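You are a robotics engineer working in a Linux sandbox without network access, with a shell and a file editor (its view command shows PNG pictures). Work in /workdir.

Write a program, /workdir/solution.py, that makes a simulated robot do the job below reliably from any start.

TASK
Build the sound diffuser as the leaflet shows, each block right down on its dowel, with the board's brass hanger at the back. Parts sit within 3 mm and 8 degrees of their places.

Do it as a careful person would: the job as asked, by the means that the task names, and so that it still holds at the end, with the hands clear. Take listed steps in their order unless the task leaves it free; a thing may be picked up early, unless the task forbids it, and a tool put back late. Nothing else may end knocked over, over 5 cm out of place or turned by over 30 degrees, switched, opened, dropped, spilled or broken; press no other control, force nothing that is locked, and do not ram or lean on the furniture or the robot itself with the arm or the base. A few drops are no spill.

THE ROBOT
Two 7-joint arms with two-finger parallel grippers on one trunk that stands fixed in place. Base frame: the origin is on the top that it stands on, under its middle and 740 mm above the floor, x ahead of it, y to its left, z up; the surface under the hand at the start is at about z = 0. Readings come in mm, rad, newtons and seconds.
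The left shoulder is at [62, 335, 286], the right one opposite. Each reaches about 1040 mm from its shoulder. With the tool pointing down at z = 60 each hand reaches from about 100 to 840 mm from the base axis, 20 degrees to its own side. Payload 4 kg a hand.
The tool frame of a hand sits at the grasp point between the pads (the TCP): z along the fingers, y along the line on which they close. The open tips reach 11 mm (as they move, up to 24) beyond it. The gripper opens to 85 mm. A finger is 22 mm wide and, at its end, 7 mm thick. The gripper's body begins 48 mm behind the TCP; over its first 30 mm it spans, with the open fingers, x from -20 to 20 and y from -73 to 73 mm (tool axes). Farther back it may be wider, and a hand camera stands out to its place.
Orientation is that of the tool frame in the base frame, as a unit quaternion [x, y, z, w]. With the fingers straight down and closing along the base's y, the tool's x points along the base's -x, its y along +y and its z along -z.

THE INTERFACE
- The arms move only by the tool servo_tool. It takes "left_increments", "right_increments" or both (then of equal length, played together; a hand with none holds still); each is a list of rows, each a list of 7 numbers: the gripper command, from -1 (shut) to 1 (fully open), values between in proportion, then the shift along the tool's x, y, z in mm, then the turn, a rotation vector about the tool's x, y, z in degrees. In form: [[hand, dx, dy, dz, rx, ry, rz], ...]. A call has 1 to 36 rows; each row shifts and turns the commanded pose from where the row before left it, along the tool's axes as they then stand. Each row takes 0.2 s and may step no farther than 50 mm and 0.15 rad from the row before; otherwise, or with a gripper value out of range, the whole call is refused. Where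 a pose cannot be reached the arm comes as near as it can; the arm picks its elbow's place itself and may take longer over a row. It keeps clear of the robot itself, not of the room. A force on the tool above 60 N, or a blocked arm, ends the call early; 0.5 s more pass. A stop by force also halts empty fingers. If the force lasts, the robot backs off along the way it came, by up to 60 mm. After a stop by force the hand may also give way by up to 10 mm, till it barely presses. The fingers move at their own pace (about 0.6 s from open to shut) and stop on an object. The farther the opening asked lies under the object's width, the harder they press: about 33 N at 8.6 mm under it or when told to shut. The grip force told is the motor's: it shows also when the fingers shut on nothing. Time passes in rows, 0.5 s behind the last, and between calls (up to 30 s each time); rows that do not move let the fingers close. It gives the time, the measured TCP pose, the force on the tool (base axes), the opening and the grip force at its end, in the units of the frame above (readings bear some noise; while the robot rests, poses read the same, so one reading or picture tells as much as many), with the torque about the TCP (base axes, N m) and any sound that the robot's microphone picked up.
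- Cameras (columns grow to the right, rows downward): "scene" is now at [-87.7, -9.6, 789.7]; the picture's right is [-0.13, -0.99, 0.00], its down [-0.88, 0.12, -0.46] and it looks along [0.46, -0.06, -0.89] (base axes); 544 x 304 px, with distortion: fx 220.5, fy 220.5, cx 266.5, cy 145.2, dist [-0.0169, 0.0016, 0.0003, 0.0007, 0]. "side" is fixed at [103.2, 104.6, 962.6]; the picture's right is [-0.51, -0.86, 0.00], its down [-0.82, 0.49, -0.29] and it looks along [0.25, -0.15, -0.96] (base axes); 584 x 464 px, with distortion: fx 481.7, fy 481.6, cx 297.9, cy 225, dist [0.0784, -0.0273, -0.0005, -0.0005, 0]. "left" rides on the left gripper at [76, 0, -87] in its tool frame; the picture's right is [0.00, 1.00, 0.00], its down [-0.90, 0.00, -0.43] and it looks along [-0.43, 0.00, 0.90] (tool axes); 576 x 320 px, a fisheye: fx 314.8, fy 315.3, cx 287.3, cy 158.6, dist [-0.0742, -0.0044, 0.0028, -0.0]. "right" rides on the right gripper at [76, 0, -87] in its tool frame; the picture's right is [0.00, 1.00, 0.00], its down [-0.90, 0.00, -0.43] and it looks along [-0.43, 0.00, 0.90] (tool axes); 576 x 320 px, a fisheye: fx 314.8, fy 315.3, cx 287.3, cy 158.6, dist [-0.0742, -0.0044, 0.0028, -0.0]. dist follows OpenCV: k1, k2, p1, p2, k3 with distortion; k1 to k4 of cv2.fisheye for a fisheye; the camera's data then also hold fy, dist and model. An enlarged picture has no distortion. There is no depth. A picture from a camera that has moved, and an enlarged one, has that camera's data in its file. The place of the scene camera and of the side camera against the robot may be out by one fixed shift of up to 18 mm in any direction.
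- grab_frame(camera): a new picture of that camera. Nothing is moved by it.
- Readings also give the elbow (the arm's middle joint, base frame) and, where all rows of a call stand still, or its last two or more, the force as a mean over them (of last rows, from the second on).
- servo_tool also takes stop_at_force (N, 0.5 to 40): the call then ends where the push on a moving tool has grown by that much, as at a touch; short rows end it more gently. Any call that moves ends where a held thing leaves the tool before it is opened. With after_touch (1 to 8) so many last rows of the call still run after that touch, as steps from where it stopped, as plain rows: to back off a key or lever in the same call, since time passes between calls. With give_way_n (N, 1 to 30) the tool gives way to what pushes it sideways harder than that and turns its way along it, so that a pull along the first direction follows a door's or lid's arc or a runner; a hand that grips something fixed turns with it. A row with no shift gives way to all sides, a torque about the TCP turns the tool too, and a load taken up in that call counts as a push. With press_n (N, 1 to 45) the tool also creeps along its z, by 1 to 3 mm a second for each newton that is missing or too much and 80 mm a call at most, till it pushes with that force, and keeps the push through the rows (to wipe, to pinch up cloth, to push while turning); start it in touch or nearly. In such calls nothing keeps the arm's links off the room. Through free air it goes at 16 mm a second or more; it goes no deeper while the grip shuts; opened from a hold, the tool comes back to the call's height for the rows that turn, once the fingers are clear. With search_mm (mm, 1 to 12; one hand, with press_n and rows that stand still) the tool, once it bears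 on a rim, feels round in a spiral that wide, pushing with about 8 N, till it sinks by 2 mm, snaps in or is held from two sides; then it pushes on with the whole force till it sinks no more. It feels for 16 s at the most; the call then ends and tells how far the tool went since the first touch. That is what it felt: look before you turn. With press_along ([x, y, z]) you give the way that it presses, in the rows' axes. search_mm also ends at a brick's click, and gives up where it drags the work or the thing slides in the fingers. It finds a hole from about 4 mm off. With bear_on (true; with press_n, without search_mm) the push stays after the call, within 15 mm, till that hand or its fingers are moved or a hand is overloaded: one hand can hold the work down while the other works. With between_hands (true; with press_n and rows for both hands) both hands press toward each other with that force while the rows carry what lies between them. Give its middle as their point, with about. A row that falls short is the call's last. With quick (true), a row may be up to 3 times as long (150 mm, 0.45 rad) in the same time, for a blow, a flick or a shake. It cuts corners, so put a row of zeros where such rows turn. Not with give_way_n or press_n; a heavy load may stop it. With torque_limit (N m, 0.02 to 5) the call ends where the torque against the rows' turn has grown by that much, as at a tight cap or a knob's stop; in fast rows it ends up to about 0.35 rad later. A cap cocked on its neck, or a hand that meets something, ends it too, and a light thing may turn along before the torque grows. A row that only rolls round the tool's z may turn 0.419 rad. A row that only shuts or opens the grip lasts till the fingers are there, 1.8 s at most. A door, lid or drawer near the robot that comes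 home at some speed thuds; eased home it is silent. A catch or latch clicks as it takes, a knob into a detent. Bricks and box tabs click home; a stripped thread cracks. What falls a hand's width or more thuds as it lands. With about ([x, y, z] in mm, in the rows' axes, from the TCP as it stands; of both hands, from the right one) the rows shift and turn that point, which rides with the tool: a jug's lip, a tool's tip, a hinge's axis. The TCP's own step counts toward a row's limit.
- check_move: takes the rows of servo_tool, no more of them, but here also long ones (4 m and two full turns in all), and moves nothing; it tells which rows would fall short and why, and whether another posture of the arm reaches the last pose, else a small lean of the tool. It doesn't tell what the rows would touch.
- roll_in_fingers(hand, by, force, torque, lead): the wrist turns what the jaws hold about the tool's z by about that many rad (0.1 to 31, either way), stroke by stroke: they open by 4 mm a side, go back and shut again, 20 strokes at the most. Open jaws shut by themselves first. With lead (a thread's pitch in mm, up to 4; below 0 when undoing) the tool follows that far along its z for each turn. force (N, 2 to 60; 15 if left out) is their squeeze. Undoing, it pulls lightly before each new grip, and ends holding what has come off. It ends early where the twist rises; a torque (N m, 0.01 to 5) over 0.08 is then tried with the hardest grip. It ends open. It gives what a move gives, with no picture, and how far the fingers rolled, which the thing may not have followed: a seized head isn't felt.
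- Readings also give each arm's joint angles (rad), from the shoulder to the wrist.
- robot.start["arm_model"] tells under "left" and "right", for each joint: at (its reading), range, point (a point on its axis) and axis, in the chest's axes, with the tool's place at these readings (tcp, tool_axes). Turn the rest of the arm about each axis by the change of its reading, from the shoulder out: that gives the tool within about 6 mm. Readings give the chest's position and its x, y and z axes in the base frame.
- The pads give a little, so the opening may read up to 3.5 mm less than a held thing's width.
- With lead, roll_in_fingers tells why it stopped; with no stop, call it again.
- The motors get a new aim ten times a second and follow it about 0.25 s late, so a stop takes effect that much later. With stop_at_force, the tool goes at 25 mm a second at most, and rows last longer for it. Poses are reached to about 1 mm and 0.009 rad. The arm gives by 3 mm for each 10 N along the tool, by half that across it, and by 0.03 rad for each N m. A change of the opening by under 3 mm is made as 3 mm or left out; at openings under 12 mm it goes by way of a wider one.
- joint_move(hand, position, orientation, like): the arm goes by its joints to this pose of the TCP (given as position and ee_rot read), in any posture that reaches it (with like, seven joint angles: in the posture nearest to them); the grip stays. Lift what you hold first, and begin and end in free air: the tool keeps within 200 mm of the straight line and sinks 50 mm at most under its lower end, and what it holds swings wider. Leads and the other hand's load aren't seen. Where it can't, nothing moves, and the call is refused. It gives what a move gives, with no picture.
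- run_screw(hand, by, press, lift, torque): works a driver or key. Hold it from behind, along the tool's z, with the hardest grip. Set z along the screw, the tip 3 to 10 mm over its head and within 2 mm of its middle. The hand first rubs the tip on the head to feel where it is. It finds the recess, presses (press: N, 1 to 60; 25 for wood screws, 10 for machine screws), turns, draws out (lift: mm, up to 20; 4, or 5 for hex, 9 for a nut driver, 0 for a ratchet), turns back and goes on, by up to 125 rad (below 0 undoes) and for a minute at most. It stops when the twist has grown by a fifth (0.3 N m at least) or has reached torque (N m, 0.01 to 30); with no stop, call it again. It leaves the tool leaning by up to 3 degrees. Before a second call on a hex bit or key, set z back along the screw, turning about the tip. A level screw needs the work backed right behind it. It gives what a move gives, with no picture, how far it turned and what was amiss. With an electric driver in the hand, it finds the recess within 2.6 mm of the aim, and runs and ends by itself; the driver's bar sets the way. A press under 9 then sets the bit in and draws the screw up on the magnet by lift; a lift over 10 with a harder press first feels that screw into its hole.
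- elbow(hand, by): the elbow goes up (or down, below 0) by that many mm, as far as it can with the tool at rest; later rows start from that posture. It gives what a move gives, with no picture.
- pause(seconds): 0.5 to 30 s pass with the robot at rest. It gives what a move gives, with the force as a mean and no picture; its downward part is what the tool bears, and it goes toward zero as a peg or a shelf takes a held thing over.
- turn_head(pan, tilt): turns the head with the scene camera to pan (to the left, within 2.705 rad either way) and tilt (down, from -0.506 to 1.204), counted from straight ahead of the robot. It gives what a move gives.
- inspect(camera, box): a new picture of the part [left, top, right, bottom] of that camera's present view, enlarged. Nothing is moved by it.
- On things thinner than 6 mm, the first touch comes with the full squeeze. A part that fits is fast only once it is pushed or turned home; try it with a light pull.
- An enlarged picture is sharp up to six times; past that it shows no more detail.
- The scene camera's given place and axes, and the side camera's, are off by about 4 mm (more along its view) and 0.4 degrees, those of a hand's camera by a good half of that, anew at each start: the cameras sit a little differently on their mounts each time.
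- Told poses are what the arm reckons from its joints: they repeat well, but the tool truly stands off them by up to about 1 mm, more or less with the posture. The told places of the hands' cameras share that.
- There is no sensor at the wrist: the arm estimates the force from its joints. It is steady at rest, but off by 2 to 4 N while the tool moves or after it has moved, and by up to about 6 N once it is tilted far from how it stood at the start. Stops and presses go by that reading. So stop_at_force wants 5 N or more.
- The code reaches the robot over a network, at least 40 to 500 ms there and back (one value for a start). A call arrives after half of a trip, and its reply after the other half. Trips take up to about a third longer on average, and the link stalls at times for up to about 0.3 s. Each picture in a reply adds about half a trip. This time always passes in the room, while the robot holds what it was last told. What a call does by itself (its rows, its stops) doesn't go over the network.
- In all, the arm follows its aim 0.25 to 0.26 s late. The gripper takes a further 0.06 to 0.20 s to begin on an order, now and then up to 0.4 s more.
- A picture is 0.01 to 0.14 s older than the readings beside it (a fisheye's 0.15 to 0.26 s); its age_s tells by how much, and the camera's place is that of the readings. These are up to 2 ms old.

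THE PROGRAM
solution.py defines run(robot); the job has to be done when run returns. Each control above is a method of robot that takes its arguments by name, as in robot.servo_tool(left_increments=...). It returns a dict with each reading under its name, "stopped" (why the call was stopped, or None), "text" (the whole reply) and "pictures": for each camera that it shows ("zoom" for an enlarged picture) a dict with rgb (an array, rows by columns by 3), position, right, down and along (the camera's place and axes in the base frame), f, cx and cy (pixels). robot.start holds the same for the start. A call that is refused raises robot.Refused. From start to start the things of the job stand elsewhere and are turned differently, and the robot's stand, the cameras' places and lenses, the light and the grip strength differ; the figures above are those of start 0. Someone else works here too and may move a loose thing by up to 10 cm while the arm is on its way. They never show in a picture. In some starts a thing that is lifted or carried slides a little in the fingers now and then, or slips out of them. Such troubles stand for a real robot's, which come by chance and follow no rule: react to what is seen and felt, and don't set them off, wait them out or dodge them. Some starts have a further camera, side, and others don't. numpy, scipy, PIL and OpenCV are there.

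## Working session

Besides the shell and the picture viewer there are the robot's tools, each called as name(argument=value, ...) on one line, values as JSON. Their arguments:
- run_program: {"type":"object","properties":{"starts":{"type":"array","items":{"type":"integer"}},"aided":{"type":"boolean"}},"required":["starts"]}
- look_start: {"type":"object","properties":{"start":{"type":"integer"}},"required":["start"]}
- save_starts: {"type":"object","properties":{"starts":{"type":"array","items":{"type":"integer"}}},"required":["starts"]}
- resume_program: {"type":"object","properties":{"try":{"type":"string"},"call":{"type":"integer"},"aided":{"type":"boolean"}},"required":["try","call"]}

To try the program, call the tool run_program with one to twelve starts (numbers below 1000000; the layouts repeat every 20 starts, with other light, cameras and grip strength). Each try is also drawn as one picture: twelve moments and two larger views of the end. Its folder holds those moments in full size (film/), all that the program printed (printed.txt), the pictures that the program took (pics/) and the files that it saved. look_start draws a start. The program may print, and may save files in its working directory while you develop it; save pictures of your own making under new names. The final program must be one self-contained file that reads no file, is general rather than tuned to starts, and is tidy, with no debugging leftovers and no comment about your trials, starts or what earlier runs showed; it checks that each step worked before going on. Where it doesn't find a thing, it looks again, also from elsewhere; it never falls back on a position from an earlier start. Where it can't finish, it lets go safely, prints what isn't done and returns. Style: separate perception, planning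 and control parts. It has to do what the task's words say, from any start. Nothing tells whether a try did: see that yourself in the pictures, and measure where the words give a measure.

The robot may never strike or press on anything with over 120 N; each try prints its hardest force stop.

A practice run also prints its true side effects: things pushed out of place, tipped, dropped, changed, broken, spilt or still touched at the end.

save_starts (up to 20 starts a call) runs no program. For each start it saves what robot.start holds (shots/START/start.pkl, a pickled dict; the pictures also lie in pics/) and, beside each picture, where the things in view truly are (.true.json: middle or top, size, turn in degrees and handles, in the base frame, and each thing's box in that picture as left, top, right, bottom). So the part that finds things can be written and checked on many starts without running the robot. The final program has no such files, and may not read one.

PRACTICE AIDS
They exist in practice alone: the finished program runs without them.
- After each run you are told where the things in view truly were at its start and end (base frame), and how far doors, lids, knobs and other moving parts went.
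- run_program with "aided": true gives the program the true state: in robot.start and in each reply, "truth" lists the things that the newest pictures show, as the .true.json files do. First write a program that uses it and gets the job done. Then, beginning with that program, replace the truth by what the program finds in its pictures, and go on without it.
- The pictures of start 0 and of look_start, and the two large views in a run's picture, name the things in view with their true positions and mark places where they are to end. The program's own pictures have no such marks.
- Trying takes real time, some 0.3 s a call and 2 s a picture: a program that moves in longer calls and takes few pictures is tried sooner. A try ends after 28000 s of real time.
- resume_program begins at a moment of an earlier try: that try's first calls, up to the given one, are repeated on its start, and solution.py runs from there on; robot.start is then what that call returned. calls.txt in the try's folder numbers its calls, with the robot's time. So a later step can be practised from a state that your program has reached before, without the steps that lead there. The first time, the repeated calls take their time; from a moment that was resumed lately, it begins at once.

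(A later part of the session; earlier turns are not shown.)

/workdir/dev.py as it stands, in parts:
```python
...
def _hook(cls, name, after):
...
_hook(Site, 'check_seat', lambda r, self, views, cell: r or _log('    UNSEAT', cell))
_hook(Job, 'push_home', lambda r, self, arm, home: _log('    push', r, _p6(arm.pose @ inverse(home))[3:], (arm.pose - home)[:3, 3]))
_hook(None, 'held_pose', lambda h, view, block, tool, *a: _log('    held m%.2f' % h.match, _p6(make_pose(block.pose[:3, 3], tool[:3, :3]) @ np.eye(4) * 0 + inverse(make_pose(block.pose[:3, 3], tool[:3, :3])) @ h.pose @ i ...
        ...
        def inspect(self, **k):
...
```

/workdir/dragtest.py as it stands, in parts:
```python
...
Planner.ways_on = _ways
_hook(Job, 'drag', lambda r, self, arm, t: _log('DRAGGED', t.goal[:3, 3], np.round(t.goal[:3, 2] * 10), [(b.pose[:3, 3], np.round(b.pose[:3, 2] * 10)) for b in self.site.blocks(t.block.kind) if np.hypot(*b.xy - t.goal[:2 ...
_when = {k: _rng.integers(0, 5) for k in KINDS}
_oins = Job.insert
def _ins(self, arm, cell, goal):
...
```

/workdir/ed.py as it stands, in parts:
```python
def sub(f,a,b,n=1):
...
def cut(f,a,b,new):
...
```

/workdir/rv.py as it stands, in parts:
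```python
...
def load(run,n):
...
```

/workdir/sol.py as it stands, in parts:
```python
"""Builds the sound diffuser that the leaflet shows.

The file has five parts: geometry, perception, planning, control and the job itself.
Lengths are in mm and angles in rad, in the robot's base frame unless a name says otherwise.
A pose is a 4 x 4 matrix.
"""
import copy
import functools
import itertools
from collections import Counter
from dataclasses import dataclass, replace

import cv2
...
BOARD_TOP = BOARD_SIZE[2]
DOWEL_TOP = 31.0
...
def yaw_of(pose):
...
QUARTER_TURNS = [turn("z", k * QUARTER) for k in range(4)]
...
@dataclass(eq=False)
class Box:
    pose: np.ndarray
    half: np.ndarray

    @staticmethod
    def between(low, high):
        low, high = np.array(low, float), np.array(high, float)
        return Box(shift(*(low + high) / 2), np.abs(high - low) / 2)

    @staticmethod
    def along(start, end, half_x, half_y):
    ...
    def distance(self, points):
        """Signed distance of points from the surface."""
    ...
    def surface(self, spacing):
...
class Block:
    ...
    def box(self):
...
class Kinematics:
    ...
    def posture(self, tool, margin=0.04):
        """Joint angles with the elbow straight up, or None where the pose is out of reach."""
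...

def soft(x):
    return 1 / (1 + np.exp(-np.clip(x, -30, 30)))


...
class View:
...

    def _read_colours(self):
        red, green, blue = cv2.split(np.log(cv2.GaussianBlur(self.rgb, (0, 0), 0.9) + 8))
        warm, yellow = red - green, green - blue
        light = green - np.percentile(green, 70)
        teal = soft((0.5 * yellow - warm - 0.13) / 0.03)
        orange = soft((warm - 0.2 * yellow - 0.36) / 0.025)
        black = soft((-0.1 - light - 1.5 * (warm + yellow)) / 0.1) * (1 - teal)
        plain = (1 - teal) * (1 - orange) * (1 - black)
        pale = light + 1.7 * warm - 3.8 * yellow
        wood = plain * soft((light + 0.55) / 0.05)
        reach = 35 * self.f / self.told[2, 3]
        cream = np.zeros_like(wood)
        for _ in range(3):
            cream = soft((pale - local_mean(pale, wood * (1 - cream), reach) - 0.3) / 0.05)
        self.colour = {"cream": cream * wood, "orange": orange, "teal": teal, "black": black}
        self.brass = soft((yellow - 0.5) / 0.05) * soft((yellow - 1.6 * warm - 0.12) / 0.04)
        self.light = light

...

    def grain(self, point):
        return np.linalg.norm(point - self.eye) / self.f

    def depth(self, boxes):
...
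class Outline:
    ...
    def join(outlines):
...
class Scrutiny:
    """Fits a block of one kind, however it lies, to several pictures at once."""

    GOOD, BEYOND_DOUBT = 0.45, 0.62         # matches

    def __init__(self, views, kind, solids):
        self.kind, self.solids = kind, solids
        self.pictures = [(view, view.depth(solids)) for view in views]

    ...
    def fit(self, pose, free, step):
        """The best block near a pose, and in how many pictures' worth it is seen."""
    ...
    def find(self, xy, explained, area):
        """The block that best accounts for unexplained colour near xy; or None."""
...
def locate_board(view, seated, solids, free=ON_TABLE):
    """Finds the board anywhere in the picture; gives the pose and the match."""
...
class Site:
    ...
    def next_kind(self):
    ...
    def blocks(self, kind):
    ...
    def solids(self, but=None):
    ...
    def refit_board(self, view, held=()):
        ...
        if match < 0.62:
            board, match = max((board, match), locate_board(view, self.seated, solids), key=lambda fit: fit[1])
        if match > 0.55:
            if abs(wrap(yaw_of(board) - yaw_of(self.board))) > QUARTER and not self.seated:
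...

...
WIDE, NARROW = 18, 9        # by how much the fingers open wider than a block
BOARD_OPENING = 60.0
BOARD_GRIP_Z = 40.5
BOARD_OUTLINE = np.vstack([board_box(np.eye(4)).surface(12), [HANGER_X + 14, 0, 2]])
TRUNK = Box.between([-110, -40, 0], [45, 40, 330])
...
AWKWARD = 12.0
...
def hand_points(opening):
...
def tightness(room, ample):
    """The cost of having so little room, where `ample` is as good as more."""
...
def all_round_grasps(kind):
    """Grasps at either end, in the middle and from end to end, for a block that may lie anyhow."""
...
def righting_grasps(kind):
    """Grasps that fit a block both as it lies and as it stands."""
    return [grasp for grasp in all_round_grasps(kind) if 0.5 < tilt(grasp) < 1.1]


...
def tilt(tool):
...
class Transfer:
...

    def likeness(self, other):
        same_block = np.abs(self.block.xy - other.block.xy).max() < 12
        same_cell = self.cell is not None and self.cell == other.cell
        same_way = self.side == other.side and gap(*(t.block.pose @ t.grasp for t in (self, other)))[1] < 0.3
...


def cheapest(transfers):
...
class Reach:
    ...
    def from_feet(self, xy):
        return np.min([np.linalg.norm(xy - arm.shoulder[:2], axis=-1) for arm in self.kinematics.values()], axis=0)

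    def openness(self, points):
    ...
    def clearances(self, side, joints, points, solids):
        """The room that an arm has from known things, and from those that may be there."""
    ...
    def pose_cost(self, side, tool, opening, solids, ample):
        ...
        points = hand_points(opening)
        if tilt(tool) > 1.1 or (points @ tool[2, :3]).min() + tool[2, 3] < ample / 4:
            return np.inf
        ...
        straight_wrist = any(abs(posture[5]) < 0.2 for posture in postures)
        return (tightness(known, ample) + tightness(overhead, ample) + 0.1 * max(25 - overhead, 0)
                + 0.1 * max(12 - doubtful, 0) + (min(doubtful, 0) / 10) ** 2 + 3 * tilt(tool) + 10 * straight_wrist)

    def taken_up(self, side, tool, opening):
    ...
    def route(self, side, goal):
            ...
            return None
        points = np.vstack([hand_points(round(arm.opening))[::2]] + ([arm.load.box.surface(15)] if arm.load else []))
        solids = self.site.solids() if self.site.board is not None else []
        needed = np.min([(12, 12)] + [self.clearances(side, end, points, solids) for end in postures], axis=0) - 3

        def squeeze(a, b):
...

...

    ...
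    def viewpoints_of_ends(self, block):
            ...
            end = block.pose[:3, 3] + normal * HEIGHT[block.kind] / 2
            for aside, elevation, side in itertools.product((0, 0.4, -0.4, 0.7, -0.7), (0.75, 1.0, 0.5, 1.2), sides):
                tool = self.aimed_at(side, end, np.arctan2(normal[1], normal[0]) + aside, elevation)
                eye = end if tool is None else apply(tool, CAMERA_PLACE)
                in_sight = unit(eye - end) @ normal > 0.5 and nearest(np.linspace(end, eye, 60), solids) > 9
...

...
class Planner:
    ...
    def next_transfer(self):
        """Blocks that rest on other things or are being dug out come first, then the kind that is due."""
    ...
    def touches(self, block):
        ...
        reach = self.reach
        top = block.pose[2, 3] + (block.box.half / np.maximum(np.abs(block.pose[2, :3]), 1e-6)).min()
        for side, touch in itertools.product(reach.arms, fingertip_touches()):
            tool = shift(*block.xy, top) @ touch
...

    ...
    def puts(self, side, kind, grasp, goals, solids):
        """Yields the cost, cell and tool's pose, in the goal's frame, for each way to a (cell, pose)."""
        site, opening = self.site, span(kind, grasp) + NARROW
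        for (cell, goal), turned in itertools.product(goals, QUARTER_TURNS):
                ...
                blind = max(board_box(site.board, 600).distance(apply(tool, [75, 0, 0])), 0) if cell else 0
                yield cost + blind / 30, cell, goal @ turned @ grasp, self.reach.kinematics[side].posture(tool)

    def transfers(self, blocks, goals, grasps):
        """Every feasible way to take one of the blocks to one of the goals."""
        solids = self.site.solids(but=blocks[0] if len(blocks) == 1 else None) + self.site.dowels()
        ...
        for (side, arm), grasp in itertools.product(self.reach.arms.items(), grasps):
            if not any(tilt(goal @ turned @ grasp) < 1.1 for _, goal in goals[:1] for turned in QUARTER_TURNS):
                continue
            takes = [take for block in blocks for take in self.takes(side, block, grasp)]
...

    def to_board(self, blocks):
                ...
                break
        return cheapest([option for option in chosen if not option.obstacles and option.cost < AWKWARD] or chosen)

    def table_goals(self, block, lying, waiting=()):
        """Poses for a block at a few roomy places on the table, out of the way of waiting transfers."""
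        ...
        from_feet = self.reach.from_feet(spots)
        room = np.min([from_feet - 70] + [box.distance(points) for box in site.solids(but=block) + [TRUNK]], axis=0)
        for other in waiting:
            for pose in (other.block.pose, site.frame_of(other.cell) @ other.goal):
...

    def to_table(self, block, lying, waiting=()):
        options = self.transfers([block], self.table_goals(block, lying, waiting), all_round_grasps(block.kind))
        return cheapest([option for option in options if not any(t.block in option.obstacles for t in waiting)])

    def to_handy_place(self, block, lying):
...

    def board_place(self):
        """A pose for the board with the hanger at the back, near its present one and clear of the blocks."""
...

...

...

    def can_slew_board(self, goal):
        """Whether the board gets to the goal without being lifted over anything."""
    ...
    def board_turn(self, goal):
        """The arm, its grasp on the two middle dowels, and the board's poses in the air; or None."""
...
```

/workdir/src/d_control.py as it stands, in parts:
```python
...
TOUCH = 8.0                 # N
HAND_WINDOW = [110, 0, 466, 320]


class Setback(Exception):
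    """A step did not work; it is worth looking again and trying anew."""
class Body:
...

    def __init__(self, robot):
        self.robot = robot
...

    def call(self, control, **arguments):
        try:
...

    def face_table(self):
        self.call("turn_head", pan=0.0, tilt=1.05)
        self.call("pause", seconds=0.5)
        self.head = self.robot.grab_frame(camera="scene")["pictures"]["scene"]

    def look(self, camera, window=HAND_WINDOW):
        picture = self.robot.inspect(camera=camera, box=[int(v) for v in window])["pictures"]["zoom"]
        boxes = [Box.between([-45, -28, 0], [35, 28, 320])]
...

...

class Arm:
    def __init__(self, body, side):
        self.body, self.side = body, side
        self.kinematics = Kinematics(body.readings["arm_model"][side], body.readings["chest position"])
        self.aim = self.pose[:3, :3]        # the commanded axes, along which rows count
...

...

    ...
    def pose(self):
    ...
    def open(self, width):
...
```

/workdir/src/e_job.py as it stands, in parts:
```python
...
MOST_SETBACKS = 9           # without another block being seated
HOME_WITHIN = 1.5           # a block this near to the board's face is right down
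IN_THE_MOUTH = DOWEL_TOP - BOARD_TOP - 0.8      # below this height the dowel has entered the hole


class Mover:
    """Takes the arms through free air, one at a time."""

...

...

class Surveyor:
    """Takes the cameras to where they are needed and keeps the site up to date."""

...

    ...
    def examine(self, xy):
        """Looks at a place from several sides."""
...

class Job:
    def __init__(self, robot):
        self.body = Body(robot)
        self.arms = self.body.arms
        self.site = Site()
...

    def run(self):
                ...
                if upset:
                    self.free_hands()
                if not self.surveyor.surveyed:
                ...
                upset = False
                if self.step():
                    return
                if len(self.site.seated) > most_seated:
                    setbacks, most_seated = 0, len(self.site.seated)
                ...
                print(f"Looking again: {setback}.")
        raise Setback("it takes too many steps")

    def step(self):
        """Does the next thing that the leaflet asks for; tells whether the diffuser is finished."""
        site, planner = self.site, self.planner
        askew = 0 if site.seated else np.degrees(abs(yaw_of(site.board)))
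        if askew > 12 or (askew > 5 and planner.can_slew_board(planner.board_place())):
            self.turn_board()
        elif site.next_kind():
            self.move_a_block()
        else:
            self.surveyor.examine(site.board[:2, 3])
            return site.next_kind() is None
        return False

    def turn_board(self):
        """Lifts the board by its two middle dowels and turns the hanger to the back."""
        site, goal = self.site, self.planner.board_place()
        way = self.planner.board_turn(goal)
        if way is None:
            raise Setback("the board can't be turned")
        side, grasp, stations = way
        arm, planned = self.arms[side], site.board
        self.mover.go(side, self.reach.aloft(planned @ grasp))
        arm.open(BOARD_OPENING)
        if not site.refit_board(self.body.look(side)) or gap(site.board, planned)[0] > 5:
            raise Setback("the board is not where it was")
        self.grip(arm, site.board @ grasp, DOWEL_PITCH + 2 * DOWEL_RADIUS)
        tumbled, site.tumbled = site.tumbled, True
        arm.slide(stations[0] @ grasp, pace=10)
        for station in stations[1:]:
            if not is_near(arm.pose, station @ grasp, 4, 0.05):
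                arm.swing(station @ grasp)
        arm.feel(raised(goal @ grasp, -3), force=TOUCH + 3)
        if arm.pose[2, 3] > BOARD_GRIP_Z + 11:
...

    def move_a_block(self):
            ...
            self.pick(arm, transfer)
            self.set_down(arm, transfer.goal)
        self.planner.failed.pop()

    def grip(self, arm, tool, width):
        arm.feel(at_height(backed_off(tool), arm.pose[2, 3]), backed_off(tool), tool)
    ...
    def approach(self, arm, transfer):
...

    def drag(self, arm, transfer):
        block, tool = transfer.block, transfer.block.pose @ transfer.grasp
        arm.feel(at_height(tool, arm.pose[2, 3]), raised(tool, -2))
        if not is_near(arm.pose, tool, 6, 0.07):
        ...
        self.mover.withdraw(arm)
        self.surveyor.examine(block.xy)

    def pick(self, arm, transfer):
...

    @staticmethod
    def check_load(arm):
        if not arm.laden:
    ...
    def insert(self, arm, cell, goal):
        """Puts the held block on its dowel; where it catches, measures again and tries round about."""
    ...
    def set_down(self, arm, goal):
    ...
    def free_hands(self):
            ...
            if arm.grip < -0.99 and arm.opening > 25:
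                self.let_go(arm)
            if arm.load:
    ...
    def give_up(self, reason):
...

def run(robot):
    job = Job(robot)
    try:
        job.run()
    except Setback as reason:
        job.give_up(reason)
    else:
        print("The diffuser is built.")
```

```bash
cd /workdir && cp -r src src_017 && cat > e1.py <<'EOF'
from ed import *
cut(A,'"""Builds the sound','import copy','''"""Builds the sound diffuser that the leaflet shows.

The robot reads the pattern from the leaflet, finds the board and the blocks by fitting their
outlines to its pictures, turns the board's hanger to the back if need be, and seats the blocks
from the shortest to the tallest. Each step is checked by touch and by sight; after a setback it
looks again and plans anew from what it then finds.

The file has five parts: geometry, perception, planning, control and the job itself.
Lengths are in mm and angles in rad, in the robot's base frame unless a name says otherwise.
A pose is a 4 x 4 matrix.
"""
''')
sub(A,'''class Box:
''','''class Box:
    """A box with its frame at its middle, and half its size along each axis."""
''')
sub(B,'''            board, match = max((board, match), locate_board(view, self.seated, solids), key=lambda fit: fit[1])
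''','''            elsewhere = locate_board(view, self.seated, solids)
            board, match = max((board, match), elsewhere, key=lambda fit: fit[1])
''')
sub(B,'''def soft(x):
''','''def soft(x):
    """A smooth step from 0 to 1."""
''')
sub(B,'''    def grain(self, point):
''','''    def grain(self, point):
        """How many mm a pixel spans at a point."""
''')
sub(B,'''    def _read_colours(self):
''','''    def _read_colours(self):
        """Maps of each block colour and of brass; cream is told by being paler than the wood nearby."""
''')
sub(B,'''    GOOD, BEYOND_DOUBT = 0.45, 0.62         # matches
''','''    GOOD = 0.45                 # the least match that counts as a block
    BEYOND_DOUBT = 0.62
''')
sub(C,'''        return np.min([np.linalg.norm(xy - arm.shoulder[:2], axis=-1) for arm in self.kinematics.values()], axis=0)
''','''        """The distance from the nearer arm's foot."""
        feet = [kinematics.shoulder[:2] for kinematics in self.kinematics.values()]
        return np.min([np.linalg.norm(xy - foot, axis=-1) for foot in feet], axis=0)
''')
sub(C,'''        return (tightness(known, ample) + tightness(overhead, ample) + 0.1 * max(25 - overhead, 0)
                + 0.1 * max(12 - doubtful, 0) + (min(doubtful, 0) / 10) ** 2 + 3 * tilt(tool) + 10 * straight_wrist)
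''','''        cramped = tightness(known, ample) + tightness(overhead, ample) + 0.1 * max(25 - overhead, 0)
        risky = 0.1 * max(12 - doubtful, 0) + (min(doubtful, 0) / 10) ** 2
        return cramped + risky + 3 * tilt(tool) + 10 * straight_wrist
''')
sub(C,'''        points = np.vstack([hand_points(round(arm.opening))[::2]] + ([arm.load.box.surface(15)] if arm.load else []))
''','''        load = [arm.load.box.surface(15)] if arm.load else []
        points = np.vstack([hand_points(round(arm.opening))[::2]] + load)
''')
sub(C,'''        needed = np.min([(12, 12)] + [self.clearances(side, end, points, solids) for end in postures], axis=0) - 3
''','''        at_ends = [self.clearances(side, end, points, solids) for end in postures]
        needed = np.min(at_ends + [(12, 12)], axis=0) - 3
''')
sub(C,'''            for aside, elevation, side in itertools.product((0, 0.4, -0.4, 0.7, -0.7), (0.75, 1.0, 0.5, 1.2), sides):
''','''            for aside, elevation, side in itertools.product(
                    (0, 0.4, -0.4, 0.7, -0.7), (0.75, 1.0, 0.5, 1.2), sides):
''')
sub(C,'''        top = block.pose[2, 3] + (block.box.half / np.maximum(np.abs(block.pose[2, :3]), 1e-6)).min()
''','''        top = block.pose[2, 3] + 1 / np.abs(block.pose[2, :3] / block.box.half).max()
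''')
sub(C,'''        """Yields the cost, cell and tool's pose, in the goal's frame, for each way to a (cell, pose)."""
''','''        """Yields the cost, cell, tool's pose in the goal's frame and posture for each way to a goal."""
''')
sub(C,'''                yield cost + blind / 30, cell, goal @ turned @ grasp, self.reach.kinematics[side].posture(tool)
''','''                posture = self.reach.kinematics[side].posture(tool)
                yield cost + blind / 30, cell, goal @ turned @ grasp, posture
''')
sub(C,'''to one of the goals."""''','''to one of the goals, which are (cell, pose)."""''')
sub(C,'''            if not any(tilt(goal @ turned @ grasp) < 1.1 for _, goal in goals[:1] for turned in QUARTER_TURNS):
''','''            if not goals or all(tilt(goals[0][1] @ turned @ grasp) > MOST_TILT for turned in QUARTER_TURNS):
''')
sub(C,'if tilt(tool) > 1.1 or','if tilt(tool) > MOST_TILT or')
sub(C,'0.5 < tilt(grasp) < 1.1','0.5 < tilt(grasp) < MOST_TILT')
sub(C,'BOARD_OPENING = 60.0\n','MOST_TILT = 1.1             # of the tool from straight down\nBOARD_OPENING = 60.0\n')
sub(C,'''        return cheapest([option for option in chosen if not option.obstacles and option.cost < AWKWARD] or chosen)
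''','''        easy = [option for option in chosen if not option.obstacles and option.cost < AWKWARD]
        return cheapest(easy or chosen)
''')
sub(C,'''        room = np.min([from_feet - 70] + [box.distance(points) for box in site.solids(but=block) + [TRUNK]], axis=0)
''','''        from_solids = [box.distance(points) for box in site.solids(but=block) + [TRUNK]]
        room = np.min(from_solids + [from_feet - 70], axis=0)
''')
sub(C,'''        options = self.transfers([block], self.table_goals(block, lying, waiting), all_round_grasps(block.kind))
        return cheapest([option for option in options if not any(t.block in option.obstacles for t in waiting)])
''','''        goals = self.table_goals(block, lying, waiting)
        return cheapest(option for option in self.transfers([block], goals, all_round_grasps(block.kind))
                        if not any(other.block in option.obstacles for other in waiting))
''')
sub(C,'''    def likeness(self, other):
''','''    def likeness(self, other):
        """How much this transfer repeats another."""
''')
# ---- control
cut(D,'    def call(self','    def face_table','''    def ask(self, control, **arguments):
        try:
            return getattr(self.robot, control)(**arguments)
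        except self.robot.Refused as refusal:
            raise Setback(f"{control} was refused: {refusal}") from refusal

    def call(self, control, **arguments):
        """Runs a control that moves the robot; gives why it was stopped, if it was."""
        self.readings = self.ask(control, **arguments)
        return self.readings["stopped"]

''')
sub(D,'self.robot.grab_frame(camera="scene")','self.ask("grab_frame", camera="scene")')
sub(D,'self.robot.inspect(camera=camera,','self.ask("inspect", camera=camera,')
sub(D,'''class Arm:
''','''class Arm:
    """One arm and its gripper."""

''')
s=open(E).read()
mover=s[s.index('class Mover:'):s.index('class Surveyor:')]
surveyor=s[s.index('class Surveyor:'):s.index('class Job:')]
def method(name):
    i=s.index('    def %s('%name,s.index('class Job:'))
    if s[:i].endswith('    @staticmethod\n'): i-=len('    @staticmethod\n')
    j=min(k for k in (s.find('\n\n    def ',i),s.find('\n\n    @static',i),s.find('\n\n\ndef ',i)) if k>0)
    return s[i:j]+'\n\n'
sub(D,'HAND_WINDOW = [110, 0, 466, 320]\n','''HOME_WITHIN = 1.5           # a block this near to the board's face is right down
IN_THE_MOUTH = DOWEL_TOP - BOARD_TOP - 0.8      # below this height the dowel has entered the hole
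HAND_WINDOW = (110, 0, 466, 320)                # the part of a hand camera's view that is enlarged
''')
turn=method('turn_board')
turn=turn[:turn.index('        site, goal =')].replace('turn_board(self)','turn_board(self, goal, side, grasp, stations)')+turn[turn.index('        arm, planned ='):].replace('        arm, planned = self.arms[side], site.board\n','        site, arm, planned = self.site, self.body.arms[side], self.site.board\n')
handler='''class Handler:
    """Everything that the hands do to the board and the blocks, with a check of each step."""

    def __init__(self, body, site, reach, mover):
        self.body, self.site, self.reach, self.mover = body, site, reach, mover

'''+turn+'''    def carry_out(self, transfer):
        arm = self.body.arms[transfer.side]
        self.approach(arm, transfer)
        if not transfer.opening:
            self.drag(arm, transfer)
            return
        self.pick(arm, transfer)
        if transfer.cell:
            self.insert(arm, transfer.cell, transfer.goal)
        else:
            self.set_down(arm, transfer.goal)

'''+''.join(method(n) for n in 'approach confirm drag grip pick check_load sight_load line_up insert push_home release_in set_down let_go'.split())
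handler=handler.replace('        self.surveyor.examine(block.xy)\n','').replace('    def grip(self, arm','    @staticmethod\n    def grip(arm').replace('''    def drag(self, arm, transfer):
''','''    def drag(self, arm, transfer):
        """Draws a block along the table by bearing on it with the shut fingertips."""
''')
d=open(D).read().rstrip('\n')+'\n\n\n'+mover+handler+'\n';open(D,'w').write(d)
job='''class Job:
    """Takes the leaflet's steps in their order, and starts afresh from what is seen after a setback."""

'''+method('__init__').rstrip('\n')+'''
        self.handler = Handler(self.body, self.site, self.reach, self.mover)

'''+method('run')+'''    def step(self):
        """Does the next thing that the leaflet asks for; tells whether all blocks are seen to be seated."""
        site = self.site
        if not site.seated and self.planner.board_wants_turning():
            self.turn_board()
        elif site.next_kind():
            self.move_a_block()
        else:
            self.surveyor.examine(site.board[:2, 3])
            return site.next_kind() is None
        return False

    def turn_board(self):
        goal = self.planner.board_place()
        way = self.planner.board_turn(goal)
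        if way is None:
            raise Setback("the board can't be turned")
        self.handler.turn_board(goal, *way)

    def move_a_block(self):
        site, transfer = self.site, self.planner.next_transfer()
        if transfer is None:
            kind, site.tumbled = site.next_kind(), True
            raise Setback(f"no {kind} block is in {'reach' if site.blocks(kind) else 'sight'}")
        if transfer.block.sure:
            self.planner.failed.append(transfer)
            self.handler.carry_out(transfer)
            self.planner.failed.pop()
        if transfer.block in site.loose and not transfer.block.sure:
            self.surveyor.examine(transfer.block.xy)

'''+method('free_hands').replace('self.let_go','self.handler.let_go')+method('unload').replace('self.set_down','self.handler.set_down')+method('give_up')
job=job.replace('''                if self.step():
                    return
''','''                if self.step():
                    break
''').replace('''        raise Setback("it takes too many steps")
''','''        else:
            raise Setback("it takes too many steps")
        if abs(yaw_of(self.site.board)) > 1.5 * MOST_ASKEW:
            raise Setback("the board's hanger is no longer at the back")
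''')
open(E,'w').write(s[:s.index('HOME_WITHIN')]+'\n\n'+surveyor+job+'''
def run(robot):
    job = Job(robot)
    try:
        job.run()
    except Exception as reason:     # whatever stops the job, the hands are to let go safely
        job.give_up(reason)
    else:
        print("The diffuser is built.")
''')
sub(C,'BOARD_OPENING = 60.0\n','MOST_ASKEW = np.radians(12)     # of the board, for its hanger to count as at the back\nBOARD_OPENING = 60.0\n')
sub(C,'''    def board_place(self):''','''    def board_wants_turning(self):
        """Whether the board lies wrong, or a little askew with room to square it."""
        askew = abs(yaw_of(self.site.board))
        return askew > MOST_ASKEW or (askew > np.radians(5) and self.can_slew_board(self.board_place()))

    def board_place(self):''')
for f in('dev.py','drop.py','dragtest.py'):
    t=open(f).read().replace("_hook(Job, 'push_home'","_hook(Handler, 'push_home'").replace('Job.insert','Handler.insert').replace("_hook(Job, 'drag'","_hook(Handler, 'drag'");open(f,'w').write(t)
EOF
python e1.py && ./build.sh && python unused.py && awk 'length>110{print FILENAME":"FNR": "length}' src/*.py; sed -n '/^class Handler/,/def check_load/p' src/d_control.py; sed -n '/^class Job/,$p' src/e_job.py
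```

```text
unused {'__init__'}
src/c_planning.py:654: 115
class Handler:
    """Everything that the hands do to the board and the blocks, with a check of each step."""

    def __init__(self, body, site, reach, mover):
        self.body, self.site, self.reach, self.mover = body, site, reach, mover

    def turn_board(self, goal, side, grasp, stations):
        """Lifts the board by its two middle dowels and turns the hanger to the back."""
        site, arm, planned = self.site, self.body.arms[side], self.site.board
        self.mover.go(side, self.reach.aloft(planned @ grasp))
        arm.open(BOARD_OPENING)
        if not site.refit_board(self.body.look(side)) or gap(site.board, planned)[0] > 5:
            raise Setback("the board is not where it was")
        self.grip(arm, site.board @ grasp, DOWEL_PITCH + 2 * DOWEL_RADIUS)
        tumbled, site.tumbled = site.tumbled, True
        arm.slide(stations[0] @ grasp, pace=10)
        for station in stations[1:]:
            if not is_near(arm.pose, station @ grasp, 4, 0.05):
                arm.swing(station @ grasp)
        arm.feel(raised(goal @ grasp, -3), force=TOUCH + 3)
        if arm.pose[2, 3] > BOARD_GRIP_Z + 11:
            raise Setback("the board did not come down on the table")
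        arm.open(BOARD_OPENING)
        site.board, site.tumbled = goal, tumbled
        self.mover.withdraw(arm)
        view = self.body.look(side)
        if not site.refit_board(view) or hanger_vote(view, site.board) < -0.2:
            raise Setback("the board does not lie as it was put")

    def carry_out(self, transfer):
        arm = self.body.arms[transfer.side]
        self.approach(arm, transfer)
        if not transfer.opening:
            self.drag(arm, transfer)
            return
        self.pick(arm, transfer)
        if transfer.cell:
            self.insert(arm, transfer.cell, transfer.goal)
        else:
            self.set_down(arm, transfer.goal)

    def approach(self, arm, transfer):
        block = transfer.block
        self.mover.go(arm.side, self.reach.aloft(raised(backed_off(block.pose @ transfer.grasp), 15)))
        arm.open(transfer.opening)
        self.confirm(transfer, self.body.look(arm.side))
        block.sure = False

    def confirm(self, transfer, view):
        """Measures the block once more from above, and sees that the hand still has room."""
        site, block = self.site, transfer.block
        planned = block.pose
        if block.cell:
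            site.refit_board(view)
            block.pose = site.seated_block(block.cell).pose
            return
        there = site.refit(view, block, anew=True)
        block.sure = there or (there is None and block.grain < 1.5)
        site.take_in(view)
        hand = apply(block.pose @ transfer.grasp, hand_points(transfer.opening))
        if not block.sure or gap(block.pose, planned)[0] > 15 or nearest(hand, site.solids(but=block)) < 0.5:
            raise Setback("the blocks do not stand where they did")
        if site.tumbled and ends_vote([view], block, site.solids(but=block)) < -0.7:
            block.pose = block.pose @ END_OVER_END
            raise Setback("a block has its hole at the other end")

    def drag(self, arm, transfer):
        """Draws a block along the table by bearing on it with the shut fingertips."""
        block, tool = transfer.block, transfer.block.pose @ transfer.grasp
        arm.feel(at_height(tool, arm.pose[2, 3]), raised(tool, -2))
        if not is_near(arm.pose, tool, 6, 0.07):
            raise Setback("the hand met something on its way down")
        self.site.tumbled = True
        arm.wipe(at_height(transfer.goal @ transfer.grasp, arm.pose[2, 3]))
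        block.pose = transfer.goal
        self.mover.withdraw(arm)

    @staticmethod
    def grip(arm, tool, width):
        arm.feel(at_height(backed_off(tool), arm.pose[2, 3]), backed_off(tool), tool)
        if not is_near(arm.pose, tool, 3, 0.07):
            raise Setback("the hand met something on its way down")
        opening = arm.opening
        arm.shut()
        if not arm.holds(width):
            arm.open(opening)
            raise Setback("the fingers did not close on the part")

    def pick(self, arm, transfer):
        block = transfer.block
        self.grip(arm, block.pose @ transfer.grasp, span(block.kind, transfer.grasp))
        self.site.note_taken(block)
        arm.load = Block(block.kind, inverse(transfer.grasp))
        arm.load.pose[[0, 2], 3] = (inverse(arm.pose) @ block.pose)[[0, 2], 3]
        arm.slide(raised(arm.pose, 8), self.reach.aloft(raised(arm.pose, 20), arm.load))
        self.check_load(arm)

    @staticmethod
    def check_load(arm):
class Job:
    """Takes the leaflet's steps in their order, and starts afresh from what is seen after a setback."""

    def __init__(self, robot):
        self.body = Body(robot)
        self.arms = self.body.arms
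        self.site = Site()
        self.reach = Reach(self.site, self.arms)
        self.planner = Planner(self.site, self.reach)
        self.mover = Mover(self.arms, self.reach)
        self.surveyor = Surveyor(self.body, self.site, self.reach, self.mover)
        self.handler = Handler(self.body, self.site, self.reach, self.mover)

    def run(self):
        setbacks, upset, most_seated = 0, False, 0
        for _ in range(MOST_STEPS):
            try:
                if upset:
                    self.free_hands()
                if not self.surveyor.surveyed:
                    self.surveyor.survey()
                elif upset:
                    self.surveyor.look_again()
                upset = False
                if self.step():
                    break
                if len(self.site.seated) > most_seated:
                    setbacks, most_seated = 0, len(self.site.seated)
            except Setback as setback:
                setbacks, upset = setbacks + 1, True
                if setbacks > MOST_SETBACKS:
                    raise
                print(f"Looking again: {setback}.")
        else:
            raise Setback("it takes too many steps")
        if abs(yaw_of(self.site.board)) > 1.5 * MOST_ASKEW:
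            raise Setback("the board's hanger is no longer at the back")

    def step(self):
        """Does the next thing that the leaflet asks for; tells whether all blocks are seen to be seated."""
        site = self.site
        if not site.seated and self.planner.board_wants_turning():
            self.turn_board()
        elif site.next_kind():
            self.move_a_block()
        else:
            self.surveyor.examine(site.board[:2, 3])
            return site.next_kind() is None
        return False

    def turn_board(self):
        goal = self.planner.board_place()
        way = self.planner.board_turn(goal)
        if way is None:
            raise Setback("the board can't be turned")
        self.handler.turn_board(goal, *way)

    def move_a_block(self):
        site, transfer = self.site, self.planner.next_transfer()
        if transfer is None:
            kind, site.tumbled = site.next_kind(), True
            raise Setback(f"no {kind} block is in {'reach' if site.blocks(kind) else 'sight'}")
        if transfer.block.sure:
            self.planner.failed.append(transfer)
            self.handler.carry_out(transfer)
            self.planner.failed.pop()
        if transfer.block in site.loose and not transfer.block.sure:
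            self.surveyor.examine(transfer.block.xy)

    def free_hands(self):
        """Sets down whatever is still held and takes the hands up out of the way."""
        for arm in self.arms.values():
            if arm.laden:
                self.unload(arm)
            if arm.grip < -0.99 and arm.opening > 25:
                self.handler.let_go(arm)
            if arm.load:
                arm.load = None
                self.site.note_fall(arm.pose[:2, 3])
            self.mover.withdraw(arm)

    def unload(self, arm):
        for goal in self.planner.unloading(arm):
            try:
                self.mover.withdraw(arm)
                self.handler.set_down(arm, goal)
            except Setback as setback:
                print(f"The block could not be set down: {setback}.")
            if not arm.laden:
                return

    def give_up(self, reason):
        try:
            self.free_hands()
            self.mover.park()
        except Setback as setback:
            print(f"The hands could not be taken clear: {setback}.")
        print(f"The diffuser is not finished: {reason}.")
        for kind in KINDS:
            for row, column in self.site.open_cells(kind):
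                print(f"Not fitted: the {kind} block in row {row + 1} from the hanger, column {column + 1}.")


def run(robot):
    job = Job(robot)
    try:
        job.run()
    except Exception as reason:     # whatever stops the job, the hands are to let go safely
        job.give_up(reason)
    else:
        print("The diffuser is built.")
```

```bash
cd /workdir && ls && cat build.sh && wc -l src/*.py && sed -n 640,665p src/c_planning.py
```

```text
an.py
build.sh
collect0.py
collect1.py
crop.py
data.py
dev.py
dragtest.py
drop.py
e1.py
ed.py
heap.out
heaps.pkl
kin.py
layouts.pkl
lib0.py
mkresume.py
mock.py
mont.py
phys.py
pics
resume.py
rp.py
runs
rv.py
seg.py
short.py
shots
sol.py
solution.py
solution_015.py
src
src_013
src_015
src_017
start0
states.pkl
t1.py
t2.py
t3.py
t_blk.py
t_cal.py
t_cm.py
t_col.py
t_drop.py
t_elbow.py
t_hand.py
t_heap.py
t_held.py
t_hole.py
t_lda.py
t_leaf.py
t_move.py
t_per.py
t_plan.py
t_rand.py
t_ref.py
t_route.py
t_seat.py
t_stray.py
t_top.py
tr.py
unused.py
v
viz.py
#!/bin/bash
cd /workdir; cat src/[a-e]_*.py > sol.py
if [ "$1" = dev ]; then cat sol.py dev.py $2 > solution.py; elif [ "$1" = final ]; then cp sol.py solution.py; fi
   311 src/a_geometry.py
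   828 src/b_perception.py
   676 src/c_planning.py
   373 src/d_control.py
   254 src/e_job.py
  2442 total
        site = self.site
        solids = site.loose_solids() + self.reach.surroundings()

        def merit(offset):
            room = nearest(BOARD_OUTLINE + np.r_[site.board[:2, 3] + offset, 0], solids, within=18.0)
            return room - 0.12 * np.linalg.norm(offset)

        offset = max(itertools.product(np.arange(-48, 49, 6.0), repeat=2), key=merit)
        return shift(*site.board[:2, 3] + offset)

    def can_slew_board(self, goal):
        """Whether the board gets to the goal without being lifted over anything."""
        site = self.site
        way = np.linspace(*(np.r_[pose[:2, 3], yaw_of(pose)] for pose in (site.board, goal)), 20)
        return nearest(np.vstack([apply(planar(*place), BOARD_OUTLINE) for place in way]), site.loose_solids()) > 4

    def board_turn(self, goal):
        """The arm, its grasp on the two middle dowels, and the board's poses in the air; or None."""
        site, reach = self.site, self.reach
        if self.can_slew_board(goal):
            stations = [raised(site.board, 4), raised(goal, 4)]
        else:
            rise, sweep = reach.carry_height() + 6, np.hypot(*BOARD_SIZE[:2]) / 2
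            spot = min(goal[0, 3], site.high[0] + 20 - sweep), goal[1, 3]
            stations = [raised(site.board, rise), planar(*spot, yaw_of(site.board), rise),
                        planar(*spot, 0, rise), raised(goal, rise)]
```

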